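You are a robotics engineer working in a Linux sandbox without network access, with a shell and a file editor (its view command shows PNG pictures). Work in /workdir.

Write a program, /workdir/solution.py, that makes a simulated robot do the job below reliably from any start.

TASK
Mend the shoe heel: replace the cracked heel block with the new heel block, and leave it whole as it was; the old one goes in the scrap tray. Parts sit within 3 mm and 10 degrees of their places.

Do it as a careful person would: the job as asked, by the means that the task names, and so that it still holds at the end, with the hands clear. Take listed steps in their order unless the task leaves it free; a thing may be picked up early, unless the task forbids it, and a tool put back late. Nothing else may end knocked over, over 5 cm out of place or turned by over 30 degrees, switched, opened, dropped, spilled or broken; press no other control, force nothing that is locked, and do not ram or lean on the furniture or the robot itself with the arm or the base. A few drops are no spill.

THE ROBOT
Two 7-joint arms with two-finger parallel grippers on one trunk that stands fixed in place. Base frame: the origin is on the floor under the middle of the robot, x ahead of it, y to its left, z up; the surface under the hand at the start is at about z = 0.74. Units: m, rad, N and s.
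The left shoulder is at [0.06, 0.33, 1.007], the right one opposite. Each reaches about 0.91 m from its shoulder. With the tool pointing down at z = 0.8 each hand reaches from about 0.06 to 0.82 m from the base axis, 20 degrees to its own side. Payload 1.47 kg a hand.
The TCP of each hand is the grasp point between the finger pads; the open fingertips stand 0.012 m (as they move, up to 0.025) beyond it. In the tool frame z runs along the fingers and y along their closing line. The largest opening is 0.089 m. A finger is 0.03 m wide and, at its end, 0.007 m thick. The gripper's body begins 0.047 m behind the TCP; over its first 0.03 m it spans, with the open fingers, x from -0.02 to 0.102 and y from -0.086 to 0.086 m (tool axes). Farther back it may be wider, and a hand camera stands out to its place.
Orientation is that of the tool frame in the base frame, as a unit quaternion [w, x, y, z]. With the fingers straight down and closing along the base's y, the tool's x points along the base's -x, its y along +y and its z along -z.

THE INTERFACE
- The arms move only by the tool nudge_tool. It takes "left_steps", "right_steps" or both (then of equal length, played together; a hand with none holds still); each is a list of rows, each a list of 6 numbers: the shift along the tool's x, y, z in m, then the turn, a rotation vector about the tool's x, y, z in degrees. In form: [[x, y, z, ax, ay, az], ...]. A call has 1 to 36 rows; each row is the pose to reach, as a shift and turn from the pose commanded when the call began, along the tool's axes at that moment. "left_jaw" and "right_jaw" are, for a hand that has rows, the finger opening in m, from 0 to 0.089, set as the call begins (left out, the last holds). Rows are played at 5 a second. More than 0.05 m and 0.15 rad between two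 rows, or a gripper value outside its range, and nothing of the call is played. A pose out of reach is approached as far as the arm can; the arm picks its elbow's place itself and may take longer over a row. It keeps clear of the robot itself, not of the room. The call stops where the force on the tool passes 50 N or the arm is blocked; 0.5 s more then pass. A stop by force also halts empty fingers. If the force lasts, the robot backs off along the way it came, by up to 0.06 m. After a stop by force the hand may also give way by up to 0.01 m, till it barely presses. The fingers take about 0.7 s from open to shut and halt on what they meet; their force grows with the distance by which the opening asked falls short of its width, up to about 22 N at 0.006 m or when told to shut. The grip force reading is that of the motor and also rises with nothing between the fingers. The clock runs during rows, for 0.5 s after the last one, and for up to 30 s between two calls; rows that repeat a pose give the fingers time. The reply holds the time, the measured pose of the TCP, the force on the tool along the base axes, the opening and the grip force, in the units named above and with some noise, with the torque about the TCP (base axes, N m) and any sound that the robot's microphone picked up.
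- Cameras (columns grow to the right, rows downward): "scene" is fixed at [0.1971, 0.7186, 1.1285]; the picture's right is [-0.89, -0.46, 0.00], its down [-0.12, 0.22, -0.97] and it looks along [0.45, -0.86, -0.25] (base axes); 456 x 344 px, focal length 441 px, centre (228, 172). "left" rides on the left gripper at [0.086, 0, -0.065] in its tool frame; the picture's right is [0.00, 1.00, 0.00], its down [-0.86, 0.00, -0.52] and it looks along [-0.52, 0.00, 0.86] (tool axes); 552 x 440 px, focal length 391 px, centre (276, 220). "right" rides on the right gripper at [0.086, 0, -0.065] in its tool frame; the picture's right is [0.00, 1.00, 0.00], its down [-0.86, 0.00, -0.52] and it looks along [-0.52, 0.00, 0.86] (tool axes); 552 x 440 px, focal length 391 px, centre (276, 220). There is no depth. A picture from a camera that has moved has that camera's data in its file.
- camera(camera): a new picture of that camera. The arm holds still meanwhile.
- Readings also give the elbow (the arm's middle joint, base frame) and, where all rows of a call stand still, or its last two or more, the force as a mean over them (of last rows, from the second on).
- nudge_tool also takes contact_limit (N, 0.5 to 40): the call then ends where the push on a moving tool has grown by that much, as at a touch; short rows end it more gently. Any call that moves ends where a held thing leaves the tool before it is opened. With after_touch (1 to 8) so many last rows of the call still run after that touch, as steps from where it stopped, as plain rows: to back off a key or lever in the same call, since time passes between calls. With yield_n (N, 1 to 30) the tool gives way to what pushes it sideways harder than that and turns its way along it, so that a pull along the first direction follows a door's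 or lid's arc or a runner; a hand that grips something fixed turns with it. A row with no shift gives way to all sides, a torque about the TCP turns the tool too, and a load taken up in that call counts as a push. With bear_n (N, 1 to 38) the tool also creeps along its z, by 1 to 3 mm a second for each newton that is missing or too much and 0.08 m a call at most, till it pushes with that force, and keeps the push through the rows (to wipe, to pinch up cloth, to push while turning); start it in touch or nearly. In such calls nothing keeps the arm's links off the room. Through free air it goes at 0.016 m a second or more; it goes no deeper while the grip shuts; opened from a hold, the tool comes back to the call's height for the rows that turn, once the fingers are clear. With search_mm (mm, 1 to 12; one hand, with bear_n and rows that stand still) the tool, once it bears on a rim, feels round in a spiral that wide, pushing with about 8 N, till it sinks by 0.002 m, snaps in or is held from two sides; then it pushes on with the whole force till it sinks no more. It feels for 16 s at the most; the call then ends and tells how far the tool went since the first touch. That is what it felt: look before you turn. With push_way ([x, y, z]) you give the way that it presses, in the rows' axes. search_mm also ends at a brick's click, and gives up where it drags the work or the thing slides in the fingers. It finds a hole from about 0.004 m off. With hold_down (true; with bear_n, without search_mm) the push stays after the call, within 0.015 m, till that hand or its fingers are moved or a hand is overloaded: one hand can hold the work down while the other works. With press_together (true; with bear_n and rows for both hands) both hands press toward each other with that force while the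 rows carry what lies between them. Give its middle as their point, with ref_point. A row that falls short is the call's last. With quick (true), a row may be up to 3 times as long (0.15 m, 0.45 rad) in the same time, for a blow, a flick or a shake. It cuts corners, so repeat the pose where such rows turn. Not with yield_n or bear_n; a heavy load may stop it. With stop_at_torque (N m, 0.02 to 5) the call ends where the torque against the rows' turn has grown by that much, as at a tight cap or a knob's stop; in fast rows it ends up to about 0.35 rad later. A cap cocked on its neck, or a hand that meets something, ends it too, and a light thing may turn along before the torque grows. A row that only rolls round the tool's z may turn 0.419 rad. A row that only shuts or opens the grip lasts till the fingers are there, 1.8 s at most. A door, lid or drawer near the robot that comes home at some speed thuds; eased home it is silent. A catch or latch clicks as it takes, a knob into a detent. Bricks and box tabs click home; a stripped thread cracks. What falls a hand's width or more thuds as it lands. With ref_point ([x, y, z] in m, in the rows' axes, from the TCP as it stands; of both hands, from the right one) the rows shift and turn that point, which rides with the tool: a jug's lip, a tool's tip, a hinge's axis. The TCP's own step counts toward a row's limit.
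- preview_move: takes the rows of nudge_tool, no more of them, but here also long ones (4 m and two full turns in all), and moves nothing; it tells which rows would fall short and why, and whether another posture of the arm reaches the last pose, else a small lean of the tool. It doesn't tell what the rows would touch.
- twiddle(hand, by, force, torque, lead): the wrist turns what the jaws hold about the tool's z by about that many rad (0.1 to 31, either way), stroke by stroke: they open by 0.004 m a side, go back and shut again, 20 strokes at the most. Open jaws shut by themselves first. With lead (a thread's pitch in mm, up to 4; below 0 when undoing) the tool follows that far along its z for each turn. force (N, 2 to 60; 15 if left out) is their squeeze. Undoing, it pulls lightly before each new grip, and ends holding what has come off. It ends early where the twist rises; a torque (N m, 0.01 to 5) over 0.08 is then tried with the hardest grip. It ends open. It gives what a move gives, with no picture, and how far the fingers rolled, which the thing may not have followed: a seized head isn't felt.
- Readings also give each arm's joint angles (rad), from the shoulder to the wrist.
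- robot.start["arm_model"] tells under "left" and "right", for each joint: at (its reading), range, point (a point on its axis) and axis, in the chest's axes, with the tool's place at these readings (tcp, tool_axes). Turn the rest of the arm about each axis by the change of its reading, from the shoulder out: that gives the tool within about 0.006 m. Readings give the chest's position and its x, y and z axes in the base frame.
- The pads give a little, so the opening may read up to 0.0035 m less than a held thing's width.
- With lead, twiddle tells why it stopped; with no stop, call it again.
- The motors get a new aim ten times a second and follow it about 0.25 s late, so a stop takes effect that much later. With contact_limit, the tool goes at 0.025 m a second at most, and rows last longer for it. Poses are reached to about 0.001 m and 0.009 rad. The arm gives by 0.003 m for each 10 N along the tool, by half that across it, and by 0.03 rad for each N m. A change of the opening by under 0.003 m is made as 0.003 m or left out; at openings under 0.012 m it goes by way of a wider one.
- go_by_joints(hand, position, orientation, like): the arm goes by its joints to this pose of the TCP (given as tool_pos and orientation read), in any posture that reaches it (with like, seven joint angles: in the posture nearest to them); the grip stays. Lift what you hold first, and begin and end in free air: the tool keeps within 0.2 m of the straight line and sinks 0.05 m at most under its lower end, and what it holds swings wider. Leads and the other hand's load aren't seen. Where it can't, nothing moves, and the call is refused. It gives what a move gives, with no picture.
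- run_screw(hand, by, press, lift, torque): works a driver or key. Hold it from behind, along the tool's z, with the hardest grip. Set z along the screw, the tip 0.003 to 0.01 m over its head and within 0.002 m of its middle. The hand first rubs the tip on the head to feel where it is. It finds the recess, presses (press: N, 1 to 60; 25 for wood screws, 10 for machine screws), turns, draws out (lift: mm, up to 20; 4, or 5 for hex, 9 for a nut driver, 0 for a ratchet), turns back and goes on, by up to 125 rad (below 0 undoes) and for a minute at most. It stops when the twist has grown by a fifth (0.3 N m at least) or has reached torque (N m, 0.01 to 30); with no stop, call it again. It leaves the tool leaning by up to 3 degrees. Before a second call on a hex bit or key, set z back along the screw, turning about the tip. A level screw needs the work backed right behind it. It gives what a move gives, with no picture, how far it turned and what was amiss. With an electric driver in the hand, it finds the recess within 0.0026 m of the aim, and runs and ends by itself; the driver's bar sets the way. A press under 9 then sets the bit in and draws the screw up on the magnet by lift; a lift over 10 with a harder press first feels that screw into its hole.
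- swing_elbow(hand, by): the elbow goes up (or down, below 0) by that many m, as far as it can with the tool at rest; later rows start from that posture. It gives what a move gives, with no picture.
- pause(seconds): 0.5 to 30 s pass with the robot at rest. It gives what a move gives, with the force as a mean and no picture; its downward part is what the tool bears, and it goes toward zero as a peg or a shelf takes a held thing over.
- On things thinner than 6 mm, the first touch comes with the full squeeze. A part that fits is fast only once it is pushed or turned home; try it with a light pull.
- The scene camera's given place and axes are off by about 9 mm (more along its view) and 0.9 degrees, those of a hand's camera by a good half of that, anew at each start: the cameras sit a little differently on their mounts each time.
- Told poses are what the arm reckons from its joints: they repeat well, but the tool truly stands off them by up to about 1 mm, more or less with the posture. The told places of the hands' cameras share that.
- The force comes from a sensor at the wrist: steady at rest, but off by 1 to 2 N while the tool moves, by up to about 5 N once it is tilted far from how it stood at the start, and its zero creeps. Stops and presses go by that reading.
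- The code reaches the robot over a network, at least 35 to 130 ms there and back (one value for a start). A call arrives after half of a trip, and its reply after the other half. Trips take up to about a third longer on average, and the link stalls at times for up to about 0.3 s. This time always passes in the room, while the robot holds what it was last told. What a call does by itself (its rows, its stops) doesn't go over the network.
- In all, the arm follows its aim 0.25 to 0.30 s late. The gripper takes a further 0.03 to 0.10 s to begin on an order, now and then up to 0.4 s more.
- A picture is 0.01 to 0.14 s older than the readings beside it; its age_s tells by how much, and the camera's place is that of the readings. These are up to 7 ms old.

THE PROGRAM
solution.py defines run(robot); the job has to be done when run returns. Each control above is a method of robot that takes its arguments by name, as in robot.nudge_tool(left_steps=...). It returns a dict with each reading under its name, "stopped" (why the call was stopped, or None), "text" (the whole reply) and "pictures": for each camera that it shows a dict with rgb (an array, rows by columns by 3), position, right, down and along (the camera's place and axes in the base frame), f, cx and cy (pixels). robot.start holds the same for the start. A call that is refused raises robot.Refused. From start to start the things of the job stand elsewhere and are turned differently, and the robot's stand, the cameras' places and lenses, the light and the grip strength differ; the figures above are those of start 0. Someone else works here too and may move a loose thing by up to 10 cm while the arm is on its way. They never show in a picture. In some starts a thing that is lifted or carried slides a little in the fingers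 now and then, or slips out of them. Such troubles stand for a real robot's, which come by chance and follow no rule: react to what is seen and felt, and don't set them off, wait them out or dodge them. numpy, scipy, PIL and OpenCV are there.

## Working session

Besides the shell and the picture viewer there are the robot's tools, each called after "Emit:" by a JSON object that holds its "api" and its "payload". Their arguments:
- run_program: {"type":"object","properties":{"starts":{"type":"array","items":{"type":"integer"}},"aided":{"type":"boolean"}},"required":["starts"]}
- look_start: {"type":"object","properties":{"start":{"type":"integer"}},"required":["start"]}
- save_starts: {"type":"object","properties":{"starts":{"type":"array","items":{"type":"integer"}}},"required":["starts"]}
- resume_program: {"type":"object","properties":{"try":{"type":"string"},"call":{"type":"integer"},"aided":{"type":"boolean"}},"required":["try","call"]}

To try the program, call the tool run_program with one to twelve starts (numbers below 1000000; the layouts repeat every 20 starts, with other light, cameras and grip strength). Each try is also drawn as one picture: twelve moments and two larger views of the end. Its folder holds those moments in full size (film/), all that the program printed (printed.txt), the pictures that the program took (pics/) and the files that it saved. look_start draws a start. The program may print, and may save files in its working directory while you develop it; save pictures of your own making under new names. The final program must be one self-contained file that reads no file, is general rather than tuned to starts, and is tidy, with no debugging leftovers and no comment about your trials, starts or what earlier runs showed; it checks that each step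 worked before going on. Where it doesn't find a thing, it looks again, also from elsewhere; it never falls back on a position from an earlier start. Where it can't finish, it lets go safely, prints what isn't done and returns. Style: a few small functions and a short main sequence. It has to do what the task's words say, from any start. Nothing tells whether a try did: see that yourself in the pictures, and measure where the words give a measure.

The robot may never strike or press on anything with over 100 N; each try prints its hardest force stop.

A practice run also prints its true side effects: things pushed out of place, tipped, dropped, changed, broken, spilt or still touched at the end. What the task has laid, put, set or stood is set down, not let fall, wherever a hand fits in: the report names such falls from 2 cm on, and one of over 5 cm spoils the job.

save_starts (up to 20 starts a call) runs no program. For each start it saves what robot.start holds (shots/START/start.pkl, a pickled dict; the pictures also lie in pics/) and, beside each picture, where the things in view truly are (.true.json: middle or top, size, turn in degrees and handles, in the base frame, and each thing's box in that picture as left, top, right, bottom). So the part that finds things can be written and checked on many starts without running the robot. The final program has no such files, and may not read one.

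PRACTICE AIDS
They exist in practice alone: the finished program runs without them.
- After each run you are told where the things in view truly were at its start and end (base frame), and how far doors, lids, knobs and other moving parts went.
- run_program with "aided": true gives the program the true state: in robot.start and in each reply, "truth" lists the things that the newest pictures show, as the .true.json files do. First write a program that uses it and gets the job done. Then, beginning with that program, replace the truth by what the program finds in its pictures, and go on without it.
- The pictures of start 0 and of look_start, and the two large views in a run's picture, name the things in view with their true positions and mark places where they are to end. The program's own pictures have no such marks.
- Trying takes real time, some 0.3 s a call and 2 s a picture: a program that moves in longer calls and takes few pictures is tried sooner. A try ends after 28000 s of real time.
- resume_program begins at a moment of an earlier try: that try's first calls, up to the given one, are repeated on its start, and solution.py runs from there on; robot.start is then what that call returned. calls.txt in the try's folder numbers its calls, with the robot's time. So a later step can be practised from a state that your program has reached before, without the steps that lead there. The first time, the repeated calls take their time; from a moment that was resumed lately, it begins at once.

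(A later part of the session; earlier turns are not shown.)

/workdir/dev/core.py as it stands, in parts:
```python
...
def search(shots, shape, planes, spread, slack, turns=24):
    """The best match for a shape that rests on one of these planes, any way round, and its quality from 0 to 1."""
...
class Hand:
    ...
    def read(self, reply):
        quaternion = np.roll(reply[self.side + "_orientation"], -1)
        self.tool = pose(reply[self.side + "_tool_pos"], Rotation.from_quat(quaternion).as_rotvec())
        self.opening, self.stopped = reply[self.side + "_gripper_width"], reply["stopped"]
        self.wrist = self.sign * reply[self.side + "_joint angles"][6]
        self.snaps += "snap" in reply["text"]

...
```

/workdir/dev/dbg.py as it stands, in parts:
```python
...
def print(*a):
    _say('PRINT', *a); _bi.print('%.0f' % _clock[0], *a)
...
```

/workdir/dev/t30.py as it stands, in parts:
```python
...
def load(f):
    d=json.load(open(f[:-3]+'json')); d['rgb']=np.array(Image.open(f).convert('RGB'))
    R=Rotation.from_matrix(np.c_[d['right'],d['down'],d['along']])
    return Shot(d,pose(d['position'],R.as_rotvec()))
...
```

```bash
cd /workdir && cat > dev/t34.py <<'EOF'
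# statistics of mounts in logs: left-over height, searches, snaps
import glob,re,sys
for f in sorted(glob.glob('runs/0[123]*/log.txt')):
    if int(f[5:8])<int(sys.argv[1]): continue
    L=open(f).read().split('\n'); part=None; out=[]
    for i,l in enumerate(L):
        m=re.search(r'>> pick (.*)',l)
        if m: part=m.group(1)
        if "'contact_limit': 7" in l:
            left=re.search(r'left (\S+) mm',L[i+1]).group(1)
            s=part.split()[-1][:2]+':'+left+('*' if 'stopped' in l else '')+('!' if 'snap' in l else '')
            for k in range(2,5):
                if i+k<len(L):
                    if 'search_mm' in L[i+k]: s+=' S['+L[i+k].split('] ',3)[-1][-150:]+']'
                    if "'bear_n': 20" in L[i+k]: s+=' P'+('snap' if 'snap' in L[i+k] else '-')
            out.append(s)
    print(f[5:-8],' | '.join(out))
EOF
python3 dev/t34.py 16 | cut -c1-330; python3 - <<'EOF'
import pickle
L=pickle.load(open('/workdir/runs/030_start98/log.pkl','rb'))
print(L[58]['truth'])
EOF
```

```text
017_start0 bl:-0.6 | ba:0.7 | ti:1.0* Psnap
017_start19 bl:-0.3 | ba:0.9 | ti:1.0 Psnap
017_start26 bl:-0.1 | ba:0.1 | ti:1.2 Psnap
018_start40 bl:35.8* S[ow 3 (right hand): it sank and bears again, or is held from two sides; the com ['the right tool went since the first touch: [-0.001, -0.001, 0.0003]']] | ba:0.5 | ti:1.9 Psnap
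018_start41 bl:-0.4 | ba:-0.6 | ti:0.6 Psnap
018_start42 
018_start43 bl:-0.5 | ba:0.1
018_start44 bl:-0.1 | ba:0.6 | ti:1.1* Psnap
018_start45 
018_start46 
018_start47 bl:34.8* S[row 3 (right hand): it sank and bears again, or is held from two sides; the com ['the right tool went since the first touch: [-0.0004, -0.0007, 0.0]']] | ba:-0.6 | ti:4.6* S[ it sank and bears again, or is held from two sides; the comm ['the left tool went since the first touch: [-0.0024, -0.0049, -0.0048]
018_start48 
018_start49 bl:0.3 | ba:1.2 | ti:1.2 Psnap
020_start105 bl:0.1 | ba:1.4* | ti:1.2* Psnap
021_start50 bl:0.3 | ba:0.4 | ti:1.5 Psnap
021_start51 bl:-0.7 | ba:1.8 | ti:-0.5 Psnap
021_start52 bl:-0.7 | ba:0.0 | ti:0.6 Psnap
021_start53 bl:-1.1* | ba:-0.4 | ti:1.0 Psnap
021_start54 bl:-0.5 | ba:1.0 | ti:2.2* Psnap
021_start55 bl:-1.2 | ba:11.0* S[ow 3 (left hand): it sank and bears again, or is held from two sides; the comm ['the left tool went since the first touch: [-0.0009, 0.0009, 0.0001]']] | ti:-0.1 Psnap
022_start42 bl:0.0 | ba:0.1 | ti:0.9 Psnap
022_start43 bl:-0.3* | ba:-0.4 | ti:0.3 Psnap
022_start45 bl:0.6 | ba:0.0 | ti:0.6 Psnap
022_start56 bl:-0.4 | ba:0.7 | ti:2.0 Psnap
022_start57 
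022_start58 bl:-0.2
022_start59 
022_start60 bl:-0.6 | ba:12.3* S[w 3 (left hand): it sank and bears again, or is held from two sides; the comm ['the left tool went since the first touch: [-0.0001, 0.0003, -0.0111]']] | ti:0.5 Psnap
022_start61 bl:0.8 | ba:0.0 | ti:0.6 Psnap
022_start62 
023_start63 bl:0.1 | ba:-0.6 | ti:0.3 Psnap
023_start64 bl:-0.4 | ba:0.5 | ti:0.9 Psnap
023_start65 bl:-0.7 | ba:-0.0 | ti:0.6 Psnap
023_start66 bl:36.5* S[ow 3 (left hand): it sank and bears again, or is held from two sides; the comm ['the left tool went since the first touch: [0.0001, 0.0004, -0.0364]']] | ba:0.1 | ti:0.5 Psnap
023_start67 bl:0.4 | ba:1.6* | ti:1.5 Psnap
023_start68 bl:-0.1 | ba:10.7* S[ow 3 (left hand): it sank and bears again, or is held from two sides; the comm ['the left tool went since the first touch: [-0.0016, 0.0006, 0.0005]']] | ti:0.8 Psnap
023_start69 bl:40.3* S[ ['the right tool went since the first touch: [-0.0001, 0.0034, -0.0008]']] | bl:-0.7 | ba:0.1 | ti:1.7* Psnap
023_start77 bl:-0.1 | ba:-0.1 | ti:0.6 Psnap
024_start70 bl:-0.1 | ba:0.3 | ti:0.7
024_start71 bl:34.2* S[n row 3 (left hand): it sank and bears again, or is held from two sides; the comm ['the left tool went since the first touch: [0.0, 0.0004, -0.0364]']] | ba:9.1* S[ow 3 (left hand): it sank and bears again, or is held from two sides; the comm ['the left tool went since the first touch: [-0.0011, 0.0001, 0.
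024_start72 bl:-0.1 | ba:0.2 | ti:1.2*
026_start115 
027_start115 bl:-0.2 | ba:0.7 | ti:1.4* Psnap
028_start80 bl:-0.2 | ba:10.8* S[in row 3 (left hand): it sank and bears again, or is held from two sides; the comm ['the left tool went since the first touch: [-0.0013, 0.001, 0.0]']] | ti:0.0* Psnap
028_start81 bl:-0.1 | ba:-0.1 | ti:1.2 Psnap
028_start82 bl:0.4 | ba:0.1 | ti:0.3 Psnap
028_start83 bl:-0.2 | ba:0.4 | ti:1.0 Psnap
028_start84 bl:0.0 | ba:0.9 | ti:1.4 Psnap
028_start85 bl:-0.7 | ba:-0.1 | ti:0.9* Psnap
028_start86 bl:-0.3 | ba:-0.5 | ti:1.0 Psnap
028_start87 bl:-1.4 | ba:0.8
028_start88 bl:-0.1 | ba:1.3 | ti:0.4 Psnap
028_start89 bl:0.3 | ba:0.8 | ti:0.7* Psnap
029_start90 bl:-0.3 | ba:-0.1 | ti:-0.4 Psnap
029_start92 bl:-0.2 | ba:0.2 | ti:1.1* Psnap
029_start94 bl:-0.7 | ba:0.1 | ti:3.1* S[: it sank and bears again, or is held from two sides; the comm ['the left tool went since the first touch: [0.0001, -0.0002, -0.0012]', 'heard: snap']] P-
029_start95 bl:-0.3 | ba:0.9 | ti:0.7 Psnap
029_start97 bl:-0.4 | ba:0.2 | ti:15.4* S[ ['the right tool went since the first touch: [-0.0008, 0.0017, -0.0003]']] | ti:0.0 Psnap
029_start99 bl:-0.6 | ba:11.7* S[ ['the left tool went since the first touch: [-0.0011, -0.0004, -0.0007]']] | ti:0.8 Psnap
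030_start90 bl:-0.5 | ba:-0.1 | ti:3.1* S[): it sank and bears again, or is held from two sides; the comm ['the left tool went since the first touch: [0.0003, 0.0024, -0.0046]', 'heard: snap']] P-
030_start91 
030_start92 bl:-0.5 | bl:-0.3 | ba:0.0 | ti:-0.4 Psnap
030_start93 bl:0.2 | ba:0.8 | ba:1.4 | ti:0.9 Psnap
030_start94 bl:-1.0
030_start96 
030_start98 bl:-0.5 | ba:-0.3 | ti:2.7* P-
030_start99 bl:-0.9 | ba:-0.1 | ti:0.2* Psnap
[{'name': 'upturned shoe', 'centre': [0.648, 0.092, 0.823], 'size': [0.227, 0.1, 0.142], 'yaw': -83.0, 'tilt': 0, 'foot_top_z': [0.752, 0.894]}, {'name': 'heel lift', 'centre': [0.638, 0.176, 0.847], 'size': [0.048, 0.046, 0.008], 'yaw': -83.0, 'tilt': 0, 'foot_top_z': [0.843, 0.851]}, {'name': 'new heel block', 'centre': [0.638, 0.176, 0.863], 'size': [0.047, 0.045, 0.025], 'yaw': -83.0, 'tilt': 0, 'foot_top_z': [0.851, 0.876]}, {'name': 'heel band', 'centre': [0.638, 0.176, 0.88], 'size': [0.045, 0.043, 0.009], 'yaw': -83.0, 'tilt': 0, 'foot_top_z': [0.876, 0.885]}, {'name': 'rubber heel tip', 'centre': [0.633, 0.206, 0.932], 'size': [0.043, 0.041, 0.011], 'yaw': -83.0, 'tilt': 0, 'foot_top_z': [0.927, 0.938]}, {'name': 'cracked heel block', 'centre': [0.567, 0.267, 0.768], 'size': [0.047, 0.045, 0.025], 'yaw': 6.0, 'tilt': 180, 'foot_top_z': [0.756, 0.781]}, {'name': 'scrap tray', 'top': [0.571, 0.267, 0.756], 'size': [0.104, 0.084], 'yaw': -84.0}, {'name': 'scrap tray', 'centre': [0.571, 0.267, 0.764], 'size': [0.11, 0.09, 0.025], 'yaw': -84.0, 'tilt': 0, 'foot_top_z': [0.752, 0.777]}, {'name': 'heel work board', 'centre': [0.611, 0.071, 0.746], 'size': [0.62, 0.24, 0.012], 'yaw': -84.0, 'tilt': 0, 'foot_top_z': [0.74, 0.752]}, {'name': 'heel leaflet', 'centre': [0.928, 0.256, 0.873], 'size': [0.42, 0.193, 0.265], 'yaw': -85.0, 'tilt':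 0, 'foot_top_z': [0.74, 1.005]}]
```

```bash
cd /workdir && cat > dev/t35.py <<'EOF'
# before each mount: hold error and heel error
import glob,re,sys
for f in sorted(glob.glob('runs/0[123]*/log.txt')):
    if int(f[5:8])<int(sys.argv[1]): continue
    L=open(f).read().split('\n'); hold=heel=first=None
    for i,l in enumerate(L):
        if '  hold ' in l:
            if 'q 0.00' in l: first=l
            hold=l
        if 'match heel ' in l and 'heel band' not in l: heel=l
        if "'contact_limit': 7" in l:
            left=float(re.search(r'left (\S+) mm',L[i+1]).group(1))
            e=lambda l: re.search(r'ERR (\S+) (\S+) (\S+)',l)
            if not e(hold) or not e(heel): 
                if left>2.5: print(f[5:-8],left,'no truth',hold[12:140])
                continue
            a=[float(x) for x in e(hold).groups()]; b=[float(x) for x in e(heel).groups()]
            d=[round(x-y,1) for x,y in zip(a,b)]
            if left>2.5 or max(abs(d[0]),abs(d[1]))>1.6:
                print(f[5:-8],'left',left,'rel',d,'heel',b); print('     ',first[12:200]); print('     ',hold[12:200])
EOF
python3 dev/t35.py 17 | cut -c1-220
```

```text
017_start19 left 1.0 rel [-2.0, 0.7, -0.1] heel [2.3, 0.3, -0.3]
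        hold rubber heel tip q 0.00 at [-1.8  0.  19.3] change [ 0. -0.  0.] [ 0. -0. -0.] bias [ 0.2  0.2 -0.1] ERR -0.4 -0.1 -0.1 yaw -0.3 (true tilt 0)
        hold rubber heel tip q 0.62 at [-2.5 -0.1 20.1] change [-0.7  0.1 -0.8] [0.  0.8 0. ] bias [ 0.2  0.2 -0.1] ERR 0.3 1.0 -0.4 yaw -0.1 (true tilt 0)
018_start40 left 35.8 rel [1.1, -0.5, -0.3] heel [-0.8, 0.7, 0.2]
        hold new heel block q 0.00 at [ 1.6  0.  18.9] change [-0.  0. -0.] [-0. -0.  0.] bias [ 0.  -0.2 -0.4] ERR -0.2 0.1 -0.6 yaw 0.1 (true tilt 0)
        hold new heel block q 0.77 at [ 1.6 -0.1 18.9] change [ 0.  -0.1  0.1] [-0.1  0.3 -0.1] bias [ 0.  -0.2 -0.4] ERR 0.3 0.2 -0.1 yaw -0.5 (true tilt 0)
018_start43 left -0.5 rel [1.2, 1.8, -0.5] heel [-1.0, -2.1, 0.3]
        hold new heel block q 0.00 at [-2.8  0.  19.1] change [ 0. -0.  0.] [-0.  0. -0.] bias [-0.2 -0.1  0. ] ERR 0.4 -0.1 -0.7 yaw 0.1 (true tilt 0)
        hold new heel block q 0.84 at [-2.9  0.  19.1] change [-0.1 -0.  -0. ] [-0.  0. -0.] bias [-0.2 -0.1  0. ] ERR 0.2 -0.3 -0.2 yaw -0.5 (true tilt 0)
018_start43 left 0.1 rel [1.4, 2.3, 0.6] heel [-1.1, -3.2, 0.2]
        hold heel band q 0.00 at [-2.4  0.  21.2] change [-0.  0.  0.] [ 0. -0. -0.] bias [-0.3 -0.2  0.1] ERR 0.0 0.4 -0.8 yaw 0.6 (true tilt 0)
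        hold heel band q 0.80 at [-1.6 -0.1 20.4] change [0.8 0.1 0.8] [ 0.1 -1.1  0.1] bias [-0.3 -0.2  0.1] ERR 0.3 -0.9 0.8 yaw 0.8 (true tilt 0)
018_start44 left 0.6 rel [1.8, 1.5, 0.3] heel [-1.4, -1.4, -0.2]
        hold heel band q 0.00 at [-2.4  0.  21. ] change [ 0. -0.  0.] [-0. -0. -0.] bias [-0.2 -0.1 -0.1] ERR -0.3 0.2 0.5 yaw -0.4 (true tilt 0)
        hold heel band q 0.85 at [-2.4 -0.1 21. ] change [-0.   0.1  0. ] [-0.  -0.1 -0. ] bias [-0.2 -0.1 -0.1] ERR 0.4 0.1 0.1 yaw 0.2 (true tilt 0)
018_start44 left 1.1 rel [0.2, 2.4, -0.5] heel [-0.7, -1.5, -0.4]
        hold rubber heel tip q 0.00 at [-1.1  0.  20.3] change [0. 0. 0.] [ 0. -0. -0.] bias [-0.1  0.1 -0.1] ERR 0.8 0.1 1.1 yaw -0.1 (true tilt 0)
        hold rubber heel tip q 0.62 at [-2.6  0.  21.8] change [-1.5 -0.  -1.5] [0.1 1.1 0. ] bias [-0.1  0.1 -0.1] ERR -0.5 0.9 -0.9 yaw 0.5 (true tilt 0)
018_start47 left 34.8 rel [0.9, -0.4, -0.5] heel [-0.3, 0.1, 0.5]
        hold new heel block q 0.00 at [ 1.4  0.  18.8] change [-0.  0.  0.] [0. 0. 0.] bias [ 0.1 -0.2 -0.2] ERR 0.1 -0.8 -0.3 yaw 0.5 (true tilt 0)
        hold new heel block q 0.81 at [ 4.   0.  19.5] change [-2.6  0.  -0.7] [-0.1  2.8 -0.1] bias [ 0.1 -0.2 -0.2] ERR 0.6 -0.3 -0.0 yaw -0.4 (true tilt 3)
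018_start47 left -0.6 rel [2.3, 1.5, -0.6] heel [-2.2, -2.2, 0.3]
        hold heel band q 0.00 at [-2.3  0.  21.3] change [ 0. -0.  0.] [0. 0. 0.] bias [-0.1 -0.  -0.1] ERR -0.2 -0.1 -0.4 yaw -0.5 (true tilt 0)
        hold heel band q 0.81 at [-2.6 -0.1 21.6] change [-0.4  0.1 -0.3] [-0.2  0.1 -0.1] bias [-0.1 -0.  -0.1] ERR 0.1 -0.7 -0.3 yaw 0.5 (true tilt 0)
018_start47 left 4.6 rel [1.8, 2.0, -0.8] heel [-2.4, -2.2, 0.1]
        hold rubber heel tip q 0.00 at [-1.3  0.  20.2] change [ 0. -0.  0.] [-0. -0. -0.] bias [0.3 0.4 0. ] ERR -0.3 -0.2 -0.4 yaw -0.2 (true tilt 0)
        hold rubber heel tip q 0.64 at [-1.8 -0.  20.7] change [-0.5  0.  -0.5] [0.  0.2 0. ] bias [0.3 0.4 0. ] ERR -0.6 -0.2 -0.7 yaw 0.1 (true tilt 0)
018_start49 left 0.3 rel [1.6, -3.3, 0.2] heel [-1.2, 3.6, 0.4]
        hold new heel block q 0.00 at [ 1.7  0.  19.1] change [0. 0. 0.] [ 0.  0. -0.] bias [ 0.1 -0.   0.2] ERR -0.1 0.4 0.1 yaw -0.3 (true tilt 16)
        hold new heel block q 0.87 at [ 1.6 -0.1 19.1] change [ 0.1 -0.1 -0. ] [-0.1  0.   0. ] bias [ 0.1 -0.   0.2] ERR 0.4 0.3 0.6 yaw -0.3 (true tilt 0)
018_start49 left 1.2 rel [1.0, -3.9, 1.1] heel [-0.7, 3.5, -0.1]
        hold heel band q 0.00 at [-1.2  0.  20.8] change [ 0. -0.  0.] [-0.  0. -0.] bias [-0.1  0.  -0.7] ERR 0.4 0.2 -0.3 yaw 0.7 (true tilt 180)
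        hold heel band q 0.87 at [-0.6  0.1 20. ] change [ 0.6 -0.1  0.8] [ 0.  -0.8 -0.3] bias [-0.1  0.  -0.7] ERR 0.3 -0.4 1.0 yaw 0.6 (true tilt 180)
018_start49 left 1.2 rel [0.6, -4.1, -0.2] heel [-0.8, 4.2, -0.4]
        hold rubber heel tip q 0.00 at [-2.2  0.  19.8] change [-0.  0. -0.] [-0. -0.  0.] bias [0. 0. 0.] ERR -0.0 -0.8 0.1 yaw -0.3 (true tilt 0)
        hold rubber heel tip q 0.62 at [-3.4 -0.  21. ] change [-1.2  0.  -1.2] [-0.  1. -0.] bias [0. 0. 0.] ERR -0.2 0.1 -0.6 yaw 0.2 (true tilt 0)
020_start105 left 1.4 rel [-0.9, -1.8, 1.2] heel [-0.3, 0.1, 0.1]
        hold heel band q 0.00 at [-2.   0.  21.7] change [-0.  0.  0.] [ 0. -0. -0.] bias [ 0.4  0.1 -0.2] ERR -0.4 -0.3 0.7 yaw 0.3 (true tilt 0)
        hold heel band q 0.90 at [-0.9  0.2 20.4] change [ 1.1 -0.2  1.3] [ 0.1 -1.7  0. ] bias [ 0.4  0.1 -0.2] ERR -1.2 -1.7 1.3 yaw 0.3 (true tilt 0)
021_start50 left 0.3 rel [1.7, 1.8, 0.1] heel [-2.0, -1.5, 0.3]
        hold new heel block q 0.00 at [-2.5  0.  18.7] change [ 0. -0.  0.] [ 0.  0. -0.] bias [-0.1 -0.   0. ] ERR 0.3 -0.5 -0.2 yaw -0.5 (true tilt 0)
        hold new heel block q 0.85 at [-2.6  0.1 18.7] change [-0.  -0.1 -0. ] [-0.1 -0.   0.1] bias [-0.1 -0.   0. ] ERR -0.3 0.3 0.4 yaw 0.3 (true tilt 1)
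021_start50 left 1.5 rel [0.1, 2.0, 0.2] heel [0.2, -2.3, -0.2]
        hold rubber heel tip q 0.00 at [-2.3  0.  20.3] change [0. 0. 0.] [ 0. -0. -0.] bias [0.3 0.3 0. ] ERR 0.2 0.5 -0.3 yaw -0.1 (true tilt 0)
        hold rubber heel tip q 0.64 at [-2.7  0.1 20.6] change [-0.3 -0.1 -0.3] [0.  0.2 0.1] bias [0.3 0.3 0. ] ERR 0.3 -0.3 -0.0 yaw -0.2 (true tilt 0)
021_start51 left -0.7 rel [1.7, 1.5, -0.9] heel [-1.5, -0.8, 0.4]
        hold new heel block q 0.00 at [-2.2  0.  19. ] change [-0.  0.  0.] [0. 0. 0.] bias [-0.1 -0.   0.1] ERR 0.7 0.0 -0.6 yaw -0.4 (true tilt 0)
        hold new heel block q 0.88 at [-2.7  0.  19.5] change [-0.5 -0.  -0.4] [-0.   0.1  0.1] bias [-0.1 -0.   0.1] ERR 0.2 0.7 -0.5 yaw -0.2 (true tilt 0)
021_start53 left -0.4 rel [0.9, 1.8, -0.8] heel [0.6, -1.5, 0.6]
        hold heel band q 0.00 at [-2.8  0.  20.8] change [0. 0. 0.] [ 0. -0. -0.] bias [-0.1 -0.1 -0. ] ERR 1.4 -0.5 -0.1 yaw 0.2 (true tilt 0)
        hold heel band q 0.85 at [-3.4 -0.2 21.3] change [-0.6  0.2 -0.5] [ 0.   0.1 -0. ] bias [-0.1 -0.1 -0. ] ERR 1.5 0.3 -0.2 yaw 0.3 (true tilt 0)
021_start53 left 1.0 rel [3.1, 1.2, 0.0] heel [-1.9, -1.3, 0.3]
        hold rubber heel tip q 0.00 at [-0.  0. 20.] change [-0.  0.  0.] [-0. -0.  0.] bias [-0.5  0.1  0.1] ERR 0.4 0.3 0.2 yaw 0.5 (true tilt 0)
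        hold rubber heel tip q 0.63 at [-0.8  0.1 20.8] change [-0.1  0.7 -0.7] [0.4 0.1 0. ] bias [-0.5  0.1  0.1] ERR 1.2 -0.1 0.3 yaw 0.5 (true tilt 0)
021_start55 left -1.2 rel [0.9, 2.3, -0.4] heel [-0.9, -1.2, 0.2]
        hold new heel block q 0.00 at [-2.6  0.  19.2] change [ 0.  0. -0.] [0. 0. 0.] bias [-0.2 -0.2  0.1] ERR 1.0 0.8 -1.1 yaw 0.3 (true tilt 0)
        hold new heel block q 0.89 at [-3.   0.1 19.5] change [-0.4 -0.1 -0.3] [ 0.1 -0.   0.1] bias [-0.2 -0.2  0.1] ERR -0.0 1.1 -0.2 yaw 0.4 (true tilt 0)
021_start55 left 11.0 rel [-1.3, 1.2, -0.9] heel [1.5, -0.7, -0.1]
        hold heel band q 0.00 at [-0.4  0.  21. ] change [-0.  0.  0.] [-0.  0.  0.] bias [ 0.  -0.4  0.1] ERR 0.3 1.6 -0.8 yaw 0.5 (true tilt 0)
        hold heel band q 0.90 at [-0.9 -0.1 21.4] change [-0.1 -0.5 -0.5] [0.4 0.1 0.1] bias [ 0.  -0.4  0.1] ERR 0.2 0.5 -1.0 yaw 0.4 (true tilt 1)
021_start55 left -0.1 rel [1.7, 3.5, -1.7] heel [-0.8, -1.4, -0.2]
        hold rubber heel tip q 0.00 at [-1.9  0.  19.9] change [0. 0. 0.] [-0.  0. -0.] bias [0.3 0.3 0. ] ERR 0.1 0.1 -0.8 yaw 0.2 (true tilt 0)
        hold rubber heel tip q 0.63 at [-3.3  0.1 21.4] change [-1.4 -0.1 -1.5] [0.  1.2 0. ] bias [0.3 0.3 0. ] ERR 0.9 2.1 -1.9 yaw -0.3 (true tilt 0)
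022_start42 left 0.1 rel [-1.7, 0.6, 0.2] heel [1.4, -0.8, 0.2]
        hold heel band q 0.00 at [-2.3  0.  20.5] change [ 0. -0. -0.] [ 0. -0.  0.] bias [-0.1 -0.2 -0.1] ERR -0.4 -0.1 -0.5 yaw -0.1 (true tilt 0)
        hold heel band q 0.88 at [-1.9  0.1 20.2] change [ 0.4 -0.1  0.4] [-0.1 -0.5  0. ] bias [-0.1 -0.2 -0.1] ERR -0.3 -0.2 0.4 yaw -0.0 (true tilt 0)
022_start42 left 0.9 rel [-1.8, 2.0, -0.4] heel [1.5, -0.9, -0.1]
        hold rubber heel tip q 0.00 at [-1.8  0.  19.9] change [0. 0. 0.] [ 0. -0.  0.] bias [ 0.2  0.2 -0. ] ERR 0.0 0.9 -0.3 yaw -0.4 (true tilt 0)
        hold rubber heel tip q 0.65 at [-2.6  0.  20.7] change [-0.8 -0.  -0.8] [-0.   0.7 -0.1] bias [ 0.2  0.2 -0. ] ERR -0.3 1.1 -0.5 yaw -0.2 (true tilt 0)
022_start43 left -0.4 rel [0.4, 2.4, 0.1] heel [-0.6, -2.6, 0.2]
        hold heel band q 0.00 at [-2.9  0.  21. ] change [ 0.  0. -0.] [ 0. -0. -0.] bias [-0.6 -0.4  0. ] ERR 0.2 0.7 -1.1 yaw -0.0 (true tilt 0)
        hold heel band q 0.76 at [-2.4  0.2 20.6] change [ 0.4 -0.2  0.4] [ 0.1 -0.8  0. ] bias [-0.6 -0.4  0. ] ERR -0.2 -0.2 0.3 yaw 0.0 (true tilt 0)
022_start43 left 0.3 rel [0.4, 3.5, -0.8] heel [-0.3, -3.2, 0.1]
        hold rubber heel tip q 0.00 at [-2.1  0.  20.2] change [-0.  0.  0.] [-0.  0.  0.] bias [0.4 0.4 0. ] ERR 0.2 -1.2 0.5 yaw 0.7 (true tilt 7)
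        hold rubber heel tip q 0.62 at [-3.2 -0.  21.3] change [-1.1  0.  -1.1] [0.1 0.9 0.3] bias [0.4 0.4 0. ] ERR 0.1 0.3 -0.7 yaw 0.9 (true tilt 1)
022_start56 left -0.4 rel [-0.2, 1.8, -0.5] heel [0.7, -3.2, 0.3]
        hold new heel block q 0.00 at [-2.1  0.  19.1] change [ 0. -0.  0.] [0. 0. 0.] bias [ 0.1  0.2 -0.1] ERR 0.4 -1.6 0.1 yaw 0.6 (true tilt 0)
        hold new heel block q 0.89 at [-2.2  0.  19.2] change [-0.1 -0.  -0. ] [-0.  -0.2 -0.1] bias [ 0.1  0.2 -0.1] ERR 0.5 -1.4 -0.2 yaw 0.4 (true tilt 0)
022_start56 left 2.0 rel [-1.5, 2.7, 0.7] heel [1.2, -1.8, -0.5]
        hold rubber heel tip q 0.00 at [-2.3  0.  20.1] change [ 0. -0. -0.] [ 0. -0.  0.] bias [-0.3  0.3 -0.1] ERR 0.7 -0.2 0.1 yaw 0.1 (true tilt 0)
        hold rubber heel tip q 0.64 at [-2.5  0.1 20.4] change [-0.3 -0.1 -0.2] [ 0.1 -0.1  0.1] bias [-0.3  0.3 -0.1] ERR -0.3 0.9 0.2 yaw 0.1 (true tilt 0)
022_start58 left -0.2 rel [0.2, 2.1, -0.1] heel [-0.4, -1.4, 0.4]
        hold new heel block q 0.00 at [-1.6  0.  18. ] change [ 0. -0.  0.] [ 0. -0.  0.] bias [-0.1 -0.1  0.1] ERR -0.4 0.1 0.1 yaw 0.2 (true tilt 0)
        hold new heel block q 0.87 at [-1.5  0.1 17.9] change [ 0.  -0.1  0.1] [ 0.  -0.1  0.1] bias [-0.1 -0.1  0.1] ERR -0.2 0.7 0.3 yaw 0.4 (true tilt 0)
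022_start60 left 12.3 rel [-0.2, 0.2, 1.2] heel [-0.3, -0.3, 0.2]
        hold heel band q 0.00 at [-2.1  0.  20.4] change [0. 0. 0.] [ 0. -0. -0.] bias [-1.  -0.3 -0.2] ERR 0.3 0.4 -0.1 yaw -0.7 (true tilt 0)
        hold heel band q 0.79 at [-1.7  0.3 20. ] change [ 0.4 -0.3  0.5] [ 0.1 -0.4  0. ] bias [-1.  -0.3 -0.2] ERR -0.5 -0.1 1.4 yaw -0.5 (true tilt 0)
022_start61 left 0.8 rel [-1.9, -1.2, 0.1] heel [2.1, 1.0, -0.5]
        hold new heel block q 0.00 at [ 1.5  0.  19.1] change [-0. -0.  0.] [-0. -0. -0.] bias [-0.1 -0.   0.2] ERR 0.1 -0.8 -0.2 yaw -0.2 (true tilt 0)
        hold new heel block q 0.87 at [ 3.3  0.3 32.4] change [ 0.1  0.1 -0.1] [0.2 0.1 0.1] bias [-0.1 -0.   0.2] ERR 0.2 -0.2 -0.4 yaw -0.4 (true tilt 1)
023_start63 left 0.1 rel [1.5, 1.8, 0.3] heel [-1.5, -2.3, 0.3]
        hold new heel block q 0.00 at [-2.2  0.  18.6] change [ 0. -0.  0.] [ 0.  0. -0.] bias [-0.3 -0.1  0.2] ERR 0.1 -0.3 -0.2 yaw 0.2 (true tilt 0)
        hold new heel block q 0.81 at [-2.2  0.  18.6] change [-0.1 -0.  -0. ] [0.  0.1 0.1] bias [-0.3 -0.1  0.2] ERR 0.0 -0.5 0.6 yaw 0.2 (true tilt 1)
023_start63 left -0.6 rel [0.8, 3.0, -0.7] heel [-1.0, -3.7, 0.5]
        hold heel band q 0.00 at [-1.7  0.  20.6] change [0. 0. 0.] [ 0. -0.  0.] bias [-0.4 -0.3  0.1] ERR -0.2 -0.1 -0.6 yaw 0.5 (true tilt 0)
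        hold heel band q 0.85 at [-1.5  0.1 20.5] change [ 0.2 -0.1  0.1] [-0.  -0.3  0.1] bias [-0.4 -0.3  0.1] ERR -0.2 -0.7 -0.2 yaw 0.1 (true tilt 0)
023_start64 left 0.5 rel [0.7, 2.6, 0.5] heel [-0.9, -3.0, -0.2]
        hold heel band q 0.00 at [-1.7  0.  20.4] change [ 0. -0.  0.] [-0. -0. -0.] bias [ 0.2 -0.1 -0.4] ERR 0.0 -0.1 -0.5 yaw -0.3 (true tilt 0)
        hold heel band q 0.84 at [-1.7 -0.1 20.3] change [0.  0.1 0. ] [ 0.  -0.5 -0. ] bias [ 0.2 -0.1 -0.4] ERR -0.2 -0.4 0.3 yaw 0.3 (true tilt 0)
023_start64 left 0.9 rel [0.7, 3.0, -0.6] heel [-0.7, -2.6, -0.5]
        hold rubber heel tip q 0.00 at [-1.3  0.  20.3] change [ 0. -0.  0.] [ 0. -0.  0.] bias [ 0.1  0.3 -0. ] ERR 0.4 -0.8 0.7 yaw -0.1 (true tilt 0)
        hold rubber heel tip q 0.63 at [-2.4 -0.  21.6] change [-1.2  0.  -1.3] [ 0.1  1.2 -0.1] bias [ 0.1  0.3 -0. ] ERR -0.0 0.4 -1.1 yaw -0.1 (true tilt 0)
023_start65 left -0.7 rel [2.1, 1.0, -0.4] heel [-2.3, -1.7, 0.5]
        hold new heel block q 0.00 at [-2.2  0.  19. ] change [-0.  0.  0.] [ 0. -0. -0.] bias [-0.  -0.1 -0.1] ERR -0.1 -0.9 -0.5 yaw -0.0 (true tilt 0)
        hold new heel block q 0.91 at [-2.4 -0.  19.2] change [-0.2  0.  -0.3] [-0.  -0.2 -0. ] bias [-0.  -0.1 -0.1] ERR -0.2 -0.7 0.1 yaw -0.4 (true tilt 0)
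023_start65 left -0.0 rel [2.2, 1.6, 0.2] heel [-2.0, -2.2, 0.3]
        hold heel band q 0.00 at [-1.7  0.  20.4] change [-0.  0.  0.] [-0. -0. -0.] bias [-0.   0.1 -0.4] ERR -0.6 -1.4 0.1 yaw 0.2 (true tilt 0)
        hold heel band q 0.89 at [-2.2 -0.1 20.8] change [-0.5  0.1 -0.4] [-0.  -0.2 -0.2] bias [-0.   0.1 -0.4] ERR 0.2 -0.6 0.5 yaw -0.3 (true tilt 0)
023_start65 left 0.6 rel [2.3, 2.8, -1.1] heel [-2.3, -2.8, 0.3]
        hold rubber heel tip q 0.00 at [-1.7  0.  19.2] change [0. 0. 0.] [-0.  0.  0.] bias [0.  0.1 0.2] ERR 0.1 0.1 -0.2 yaw -0.6 (true tilt 0)
        hold rubber heel tip q 0.63 at [-2.2 -0.  20. ] change [-0.6  0.  -0.8] [ 0.   0.7 -0. ] bias [0.  0.1 0.2] ERR 0.0 -0.0 -0.8 yaw -0.0 (true tilt 0)
023_start66 left 36.5 rel [0.0, 2.8, -0.3] heel [-0.4, -2.3, 0.5]
        hold new heel block q 0.00 at [-1.9  0.  18.6] change [-0. -0. -0.] [0. 0. 0.] bias [-0.6  0.1  0.3] ERR -0.1 0.6 -0.4 yaw 0.8 (true tilt 0)
        hold new heel block q 0.89 at [-1.9  0.  18.6] change [ 0. -0. -0.] [-0.1 -0.  -0.4] bias [-0.6  0.1  0.3] ERR -0.4 0.5 0.2 yaw -0.2 (true tilt 0)
023_start68 left 10.7 rel [-2.7, 0.0, -0.0] heel [2.4, -0.5, 0.0]
        hold heel band q 0.00 at [-1.8  0.  20.7] change [ 0.  0. -0.] [ 0.  0. -0.] bias [-0.1 -0.1  0.1] ERR -0.6 -0.4 -0.3 yaw 0.0 (true tilt 0)
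        hold heel band q 0.87 at [-2.   0.1 20.8] change [-0.2 -0.1 -0.2] [ 0.1  0.  -0.1] bias [-0.1 -0.1  0.1] ERR -0.3 -0.5 -0.0 yaw 0.5 (true tilt 0)
023_start69 left 40.3 rel [0.4, -1.9, -0.6] heel [-1.5, 3.3, 1.0]
        hold new heel block q 0.00 at [ 1.6  0.  22.3] change [ 0. -0.  0.] [ 0.  0. -0.] bias [-0.1  0.4  0.1] ERR 0.3 0.2 1.0 yaw -0.5 (true tilt 0)
        hold new heel block q 0.87 at [ 1.6  0.1 22.4] change [ 0.   0.1 -0.1] [-0.1 -0.1  0.1] bias [-0.1  0.4  0.1] ERR -1.1 1.4 0.4 yaw -0.4 (true tilt 0)
023_start69 left -0.7 rel [1.6, -2.6, -1.0] heel [-1.5, 2.9, 1.0]
        hold new heel block q 0.00 at [ 1.9  0.  19.1] change [0. 0. 0.] [ 0. -0.  0.] bias [-0.1  0.   0.1] ERR -0.2 0.9 0.8 yaw 0.2 (true tilt 0)
        hold new heel block q 0.86 at [ 1.9  0.  19.1] change [-0.1  0.   0.1] [-0.  0. -0.] bias [-0.1  0.   0.1] ERR 0.1 0.3 0.0 yaw 0.5 (true tilt 0)
023_start69 left 0.1 rel [1.1, -2.0, 0.2] heel [-0.6, 1.3, 1.2]
        hold heel band q 0.00 at [-2.3  0.  21. ] change [ 0. -0.  0.] [ 0. -0. -0.] bias [-0.1 -0.2 -0.1] ERR -0.3 -0.3 1.3 yaw 0.6 (true tilt 0)
        hold heel band q 0.85 at [-1.7 -0.  20.5] change [0.6 0.  0.6] [ 0.  -0.5  0. ] bias [-0.1 -0.2 -0.1] ERR 0.5 -0.7 1.4 yaw -0.3 (true tilt 0)
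023_start77 left -0.1 rel [2.6, -1.6, -0.1] heel [-1.4, 0.2, -0.3]
        hold new heel block q 0.00 at [ 1.6  0.  22.9] change [ 0.  0. -0.] [ 0. -0. -0.] bias [ 0.2  0.2 -0. ] ERR 0.3 -1.1 0.4 yaw -0.8 (true tilt 0)
        hold new heel block q 0.86 at [ 1.5  0.  23.1] change [ 0.1  0.  -0.1] [-0.2 -0.1  0.1] bias [ 0.2  0.2 -0. ] ERR 1.2 -1.4 -0.4 yaw -0.8 (true tilt 0)
023_start77 left 0.6 rel [0.8, -2.8, -0.5] heel [-0.5, 1.3, -0.4]
        hold rubber heel tip q 0.00 at [ 2.4  0.  20.4] change [0. 0. 0.] [-0.  0.  0.] bias [-0.4  0.1  0. ] ERR 0.2 -1.6 -0.2 yaw -0.0 (true tilt 0)
        hold rubber heel tip q 0.62 at [ 1.1  0.1 21.6] change [ 1.2  0.1 -1.2] [ 0.  -0.9  0. ] bias [-0.4  0.1  0. ] ERR 0.3 -1.5 -0.9 yaw 0.4 (true tilt 0)
024_start71 34.2 no truth   hold new heel block q 0.88 at [-2.4  0.  18.8] change [ 0.  -0.   0.1] [-0.  -0.1 -0.1] bias [-0.7  0.2  0.2] 
024_start71 9.1 no truth   hold heel band q 0.80 at [-2.7  0.  21.8] change [-0.5 -0.  -0.5] [0.1 0.1 0.1] bias [-0.3 -0.1 -0. ] 
028_start80 left 10.8 rel [1.2, 1.2, -0.2] heel [-1.0, -2.2, -0.2]
        hold heel band q 0.00 at [-1.5  0.  20.8] change [0. 0. 0.] [-0.  0.  0.] bias [-0.1 -0.4  0.1] ERR 0.1 -1.2 -0.7 yaw -0.2 (true tilt 0)
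        hold heel band q 0.85 at [-1.7  0.  21. ] change [-0.2 -0.  -0.2] [-0.  -0.2 -0.1] bias [-0.1 -0.4  0.1] ERR 0.2 -1.0 -0.4 yaw 0.1 (true tilt 0)
028_start80 left 0.0 rel [0.8, 2.8, -2.0] heel [-1.8, -2.1, -0.1]
        hold rubber heel tip q 0.00 at [-1.7  0.  20.5] change [0. 0. 0.] [ 0. -0. -0.] bias [0.3 0.4 0. ] ERR -0.4 0.0 -0.9 yaw 0.1 (true tilt 0)
        hold rubber heel tip q 0.64 at [-2.8  0.2 21.8] change [-1.1 -0.2 -1.3] [ 0.   1.3 -0.1] bias [0.3 0.4 0. ] ERR -1.0 0.7 -2.1 yaw 0.2 (true tilt 1)
028_start84 left 0.0 rel [1.4, -3.0, 0.1] heel [-1.1, 2.4, 0.4]
        hold new heel block q 0.00 at [-1.9  0.  18.2] change [0. 0. 0.] [ 0. -0.  0.] bias [ 0.  -0.1  0.2] ERR 0.5 -0.0 0.1 yaw 0.7 (true tilt 0)
        hold new heel block q 0.86 at [-1.9 -0.  18.3] change [-0.   0.  -0.1] [-0.1  0.6 -0.1] bias [ 0.  -0.1  0.2] ERR 0.3 -0.6 0.5 yaw 0.2 (true tilt 0)
028_start84 left 0.9 rel [0.3, -2.1, 1.0] heel [0.1, 1.9, -0.1]
        hold heel band q 0.00 at [-1.8  0.  21.8] change [-0.  0.  0.] [ 0.  0. -0.] bias [-0.1 -0.1 -0.5] ERR -0.1 0.0 1.1 yaw 0.3 (true tilt 0)
        hold heel band q 0.84 at [-1.6  0.  21.4] change [ 0.3 -0.   0.3] [ 0.1 -0.6 -0. ] bias [-0.1 -0.1 -0.5] ERR 0.4 -0.2 0.9 yaw 0.7 (true tilt 0)
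028_start86 left -0.5 rel [-1.0, 2.5, -0.6] heel [0.2, -2.6, 0.8]
        hold heel band q 0.00 at [-2.6  0.  20.6] change [ 0. -0. -0.] [-0. -0. -0.] bias [-0.5 -0.6  0.2] ERR -0.4 0.2 -0.5 yaw 0.1 (true tilt 0)
        hold heel band q 0.86 at [-2.3  0.2 20.3] change [ 0.3 -0.2  0.3] [ 0.1 -0.2  0.1] bias [-0.5 -0.6  0.2] ERR -0.8 -0.1 0.2 yaw 0.5 (true tilt 0)
028_start86 left 1.0 rel [-1.2, 3.9, -0.7] heel [0.9, -3.1, 0.5]
        hold rubber heel tip q 0.00 at [-2.4  0.  19.9] change [0. 0. 0.] [0. 0. 0.] bias [-0.1  0.4  0. ] ERR 0.4 -0.6 0.1 yaw 0.4 (true tilt 0)
        hold rubber heel tip q 0.60 at [-3.  -0.  20.6] change [-0.6  0.  -0.7] [0.1 0.5 0.1] bias [-0.1  0.4  0. ] ERR -0.3 0.8 -0.2 yaw 0.6 (true tilt 0)
028_start88 left 0.4 rel [-0.6, 1.7, -1.2] heel [1.1, -1.5, 0.1]
        hold rubber heel tip q 0.00 at [ 2.9  0.  20.6] change [-0. -0.  0.] [0. 0. 0.] bias [-1.2  0.2  0. ] ERR 0.1 1.3 -0.0 yaw -1.0 (true tilt 0)
        hold rubber heel tip q 0.59 at [ 1.6  0.2 22.1] change [ 1.3  0.2 -1.5] [-0.1 -1.4  0. ] bias [-1.2  0.2  0. ] ERR 0.5 0.2 -1.1 yaw -0.3 (true tilt 0)
029_start90 left -0.3 rel [2.1, 0.2, -0.7] heel [-2.0, -0.1, 0.5]
        hold new heel block q 0.00 at [-2.1  0.  18.6] change [0. 0. 0.] [ 0. -0. -0.] bias [ 0.1 -0.1 -0.3] ERR 0.9 -0.1 0.7 yaw -0.3 (true tilt 0)
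        hold new heel block q 0.87 at [-2.2  0.2 18.8] change [-0.  -0.2 -0.2] [ 0.1 -0.4  0.3] bias [ 0.1 -0.1 -0.3] ERR 0.1 0.1 -0.2 yaw 0.7 (true tilt 0)
029_start90 left -0.1 rel [2.1, 0.8, 0.0] heel [-1.7, -1.1, 0.4]
        hold heel band q 0.00 at [-2.8  0.  21.4] change [ 0.  0. -0.] [ 0. -0.  0.] bias [-0.2 -0.2  0.2] ERR 0.2 0.7 0.1 yaw -0.4 (true tilt 0)
        hold heel band q 0.82 at [-2.9  0.3 21.5] change [-0.1 -0.3 -0.1] [ 0.1 -0.   0.3] bias [-0.2 -0.2  0.2] ERR 0.4 -0.3 0.4 yaw 0.2 (true tilt 0)
029_start90 left -0.4 rel [2.6, 2.0, -1.9] heel [-1.8, -1.4, 0.6]
        hold rubber heel tip q 0.00 at [-1.7  0.  20.7] change [0. 0. 0.] [-0. -0.  0.] bias [ 0.5  0.2 -0. ] ERR 0.3 -0.2 -0.4 yaw -0.1 (true tilt 0)
        hold rubber heel tip q 0.55 at [-2.9 -0.  21.9] change [-1.2  0.  -1.2] [0.  1.1 0. ] bias [ 0.5  0.2 -0. ] ERR 0.8 0.6 -1.3 yaw 0.1 (true tilt 0)
029_start94 left 3.1 rel [-1.6, 0.5, 1.5] heel [2.6, -2.7, 0.7]
        hold rubber heel tip q 0.00 at [-1.9  0.  20.4] change [-0. -0.  0.] [-0.  0.  0.] bias [0.6 0.5 0. ] ERR 1.1 -0.8 -0.2 yaw -0.6 (true tilt 0)
        hold rubber heel tip q 0.50 at [-12.    0.2  19.2] change [-10.   -0.2   1.2] [-0.   0.6 -0.1] bias [0.6 0.5 0. ] ERR 1.0 -2.2 2.2 yaw -0.6 (true tilt 3)
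029_start97 left -0.4 rel [0.0, -1.7, -0.3] heel [1.1, 1.2, -0.3]
        hold new heel block q 0.00 at [ 1.9  0.  18.4] change [0. 0. 0.] [ 0. -0.  0.] bias [ 0.1 -0.3 -0.1] ERR 0.1 -0.8 -0.5 yaw 0.3 (true tilt 0)
        hold new heel block q 0.80 at [ 1.6  0.1 18.7] change [ 0.3  0.1 -0.3] [ 0.  -0.1 -0. ] bias [ 0.1 -0.3 -0.1] ERR 1.1 -0.5 -0.6 yaw 0.6 (true tilt 0)
029_start97 left 15.4 rel [0.6, -2.1, 10.5] heel [0.7, 1.2, -0.1]
        hold rubber heel tip q 0.00 at [ 1.   0.  19.9] change [ 0.  0. -0.] [ 0. -0. -0.] bias [-0.2 -0.   0. ] ERR 1.0 -0.2 -0.7 yaw 0.3 (true tilt 0)
        hold rubber heel tip q 0.72 at [ 6.2  0.3 11.5] change [-0.1  0.1  0.2] [-0.  0. -0.] bias [-0.2 -0.   0. ] ERR 1.3 -0.9 10.4 yaw 0.5 (true tilt 36)
029_start97 left 0.0 rel [-0.1, -3.6, -1.5] heel [0.7, 2.3, 0.0]
        hold rubber heel tip q 0.00 at [ 2.2  0.  20.5] change [0. 0. 0.] [-0.  0.  0.] bias [-0.6  0.4  0. ] ERR 0.3 -0.4 -0.7 yaw -0.2 (true tilt 0)
        hold rubber heel tip q 0.61 at [ 1.   0.1 21.7] change [ 1.1  0.1 -1.2] [-0.  -1.1  0. ] bias [-0.6  0.4  0. ] ERR 0.6 -1.3 -1.5 yaw 0.2 (true tilt 0)
029_start99 left -0.6 rel [-0.3, 2.4, -0.2] heel [0.1, -1.0, 0.6]
        hold new heel block q 0.00 at [-2.3  0.  18.6] change [ 0. -0.  0.] [-0.  0. -0.] bias [-0.2 -0.1  0.2] ERR 0.3 0.2 -0.2 yaw -0.3 (true tilt 0)
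        hold new heel block q 0.90 at [-2.3  0.1 18.6] change [-0.  -0.1 -0. ] [ 0.1 -0.  -0.1] bias [-0.2 -0.1  0.2] ERR -0.2 1.4 0.4 yaw -0.0 (true tilt 0)
029_start99 left 11.7 rel [-0.4, 1.9, 0.6] heel [1.3, -2.3, 0.2]
        hold heel band q 0.00 at [-1.8  0.  21. ] change [0. 0. 0.] [0. 0. 0.] bias [-0.2 -0.3  0.2] ERR 0.5 0.6 0.6 yaw 0.3 (true tilt 0)
        hold heel band q 0.86 at [-1.4 -0.  20.6] change [0.4 0.  0.3] [-0.1 -0.3 -0.1] bias [-0.2 -0.3  0.2] ERR 0.9 -0.4 0.8 yaw -0.1 (true tilt 0)
029_start99 left 0.8 rel [-1.3, 3.5, -0.5] heel [1.0, -3.1, 0.0]
        hold rubber heel tip q 0.00 at [-2.2  0.  19.9] change [0. 0. 0.] [-0.  0.  0.] bias [ 0.   0.2 -0.1] ERR -0.4 1.2 -0.0 yaw 0.1 (true tilt 0)
        hold rubber heel tip q 0.64 at [-3.   0.  20.6] change [-0.8 -0.  -0.7] [-0.   0.6 -0. ] bias [ 0.   0.2 -0.1] ERR -0.3 0.4 -0.5 yaw 0.2 (true tilt 0)
030_start90 left -0.5 rel [0.0, 2.0, -0.1] heel [-0.4, -1.2, 0.6]
        hold new heel block q 0.00 at [-2.1  0.  18.5] change [0. 0. 0.] [-0. -0.  0.] bias [-0.1 -0.1  0.2] ERR 0.9 0.3 -0.2 yaw -0.6 (true tilt 0)
        hold new heel block q 0.90 at [-2.3  0.2 18.7] change [-0.2 -0.2 -0.2] [-0.1 -0.5  0.2] bias [-0.1 -0.1  0.2] ERR -0.4 0.8 0.5 yaw 0.1 (true tilt 1)
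030_start90 left -0.1 rel [0.7, 3.1, 0.2] heel [-0.8, -3.4, 0.6]
        hold heel band q 0.00 at [-2.4  0.  20.6] change [-0.  0. -0.] [-0.  0. -0.] bias [-0.3 -0.2  0.2] ERR 0.1 0.4 -0.3 yaw -0.7 (true tilt 0)
        hold heel band q 0.82 at [-2.   0.4 20.2] change [ 0.3 -0.1  0.3] [ 0.1 -0.2  0.2] bias [-0.3 -0.2  0.2] ERR -0.1 -0.3 0.8 yaw 0.7 (true tilt 1)
030_start90 left 3.1 rel [1.5, 4.5, -1.7] heel [-0.7, -3.3, 0.7]
        hold rubber heel tip q 0.00 at [-1.5  0.  19.7] change [0. 0. 0.] [ 0. -0.  0.] bias [0.2 0.3 0. ] ERR 0.8 0.7 -0.3 yaw 0.5 (true tilt 0)
        hold rubber heel tip q 0.55 at [-2.9  0.1 21. ] change [-0.1 -0.  -0.1] [0.1 0.2 0.1] bias [0.2 0.3 0. ] ERR 0.8 1.2 -1.0 yaw 0.1 (true tilt 0)
030_start92 left -0.4 rel [-1.0, 2.2, -0.9] heel [-1.1, -0.6, -1.2]
        hold rubber heel tip q 0.00 at [-1.5  0.  20.9] change [0. 0. 0.] [-0. -0. -0.] bias [-0.   0.3 -0. ] ERR -0.2 -0.5 -0.7 yaw 0.5 (true tilt 0)
        hold rubber heel tip q 0.64 at [-3.8  0.  23.2] change [-0.6  0.  -0.6] [-0.   0.9 -0. ] bias [-0.   0.3 -0. ] ERR -2.1 1.6 -2.1 yaw 0.2 (true tilt 0)
030_start93 left 0.8 rel [-1.8, -2.0, 1.2] heel [1.7, 2.5, 0.0]
        hold heel band q 0.00 at [-2.3  0.  20.7] change [-0.  0.  0.] [ 0.  0. -0.] bias [-0.5 -0.3 -0.1] ERR -0.0 0.8 0.9 yaw -0.1 (true tilt 0)
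        hold heel band q 0.86 at [-1.8 -0.1 20.2] change [-0.  0. -0.] [-0.1 -0.   0. ] bias [-0.5 -0.3 -0.1] ERR -0.1 0.5 1.2 yaw 0.6 (true tilt 0)
030_start93 left 1.4 rel [-1.8, -4.5, 1.0] heel [2.0, 4.1, -0.3]
        hold heel band q 0.00 at [-1.7  0.  20.5] change [0. 0. 0.] [-0. -0.  0.] bias [ 0.   0.  -0.3] ERR 0.7 -0.3 0.5 yaw 0.5 (true tilt 0)
        hold heel band q 0.86 at [-1.5 -0.1 20.2] change [-0.1 -0.  -0.1] [-0.1 -0.1 -0. ] bias [ 0.   0.  -0.3] ERR 0.2 -0.4 0.7 yaw 0.5 (true tilt 0)
030_start93 left 0.9 rel [-1.7, -1.5, -0.7] heel [2.2, 3.5, -0.4]
        hold rubber heel tip q 0.00 at [-1.7  0.  19.5] change [0. 0. 0.] [ 0. -0.  0.] bias [-0.1  0.2  0.1] ERR 0.3 -0.2 0.4 yaw -0.2 (true tilt 0)
        hold rubber heel tip q 0.65 at [-3.4 -0.1 21.1] change [-0.7 -0.  -0.7] [-0.   0.8 -0. ] bias [-0.1  0.2  0.1] ERR 0.5 2.0 -1.1 yaw 0.2 (true tilt 0)
030_start94 left -1.0 rel [-0.9, 1.7, -1.4] heel [1.3, -1.3, 0.8]
        hold new heel block q 0.00 at [-1.9  0.  19.3] change [-0.  0.  0.] [ 0. -0. -0.] bias [-0.2  0.1  0.3] ERR 0.5 0.1 -0.7 yaw -1.2 (true tilt 17)
        hold new heel block q 0.89 at [-1.9 -0.1 19.3] change [0.  0.1 0. ] [-0.2 -0.7  0.2] bias [-0.2  0.1  0.3] ERR 0.4 0.4 -0.6 yaw -1.3 (true tilt 1)
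030_start98 left 2.7 rel [-0.5, 2.8, -1.6] heel [1.5, -1.3, 1.6]
        hold rubber heel tip q 0.00 at [-1.8  0.  20.2] change [0. 0. 0.] [0. 0. 0.] bias [-0.1  0.1 -0. ] ERR 1.4 0.6 0.7 yaw 0.5 (true tilt 0)
        hold rubber heel tip q 0.63 at [-3.4  0.1 21.8] change [-0.7 -0.  -0.7] [0.  0.8 0. ] bias [-0.1  0.1 -0. ] ERR 1.0 1.5 -0.0 yaw 0.6 (true tilt 0)
030_start99 left -0.1 rel [-0.4, 2.3, 0.9] heel [1.4, -2.2, -0.1]
        hold heel band q 0.00 at [-2.   0.  21.5] change [0. 0. 0.] [-0. -0.  0.] bias [ 0.   0.  -0.2] ERR 0.0 0.6 -0.1 yaw 0.4 (true tilt 0)
        hold heel band q 0.81 at [-1.7  0.  21.2] change [ 0.3 -0.   0.3] [ 0.  -0.2 -0.1] bias [ 0.   0.  -0.2] ERR 1.0 0.1 0.8 yaw -0.0 (true tilt 0)
030_start99 left 0.2 rel [-1.5, 3.0, -1.4] heel [1.0, -1.9, 0.2]
        hold rubber heel tip q 0.00 at [-2.1  0.  20.1] change [-0.  0.  0.] [-0.  0.  0.] bias [ 0.1  0.2 -0. ] ERR 0.0 0.7 0.0 yaw 0.5 (true tilt 0)
        hold rubber heel tip q 0.65 at [-3.7  0.  21.6] change [-0.5 -0.  -0.4] [-0.   0.6 -0. ] bias [ 0.1  0.2 -0. ] ERR -0.5 1.1 -1.2 yaw 0.1 (true tilt 0)
```

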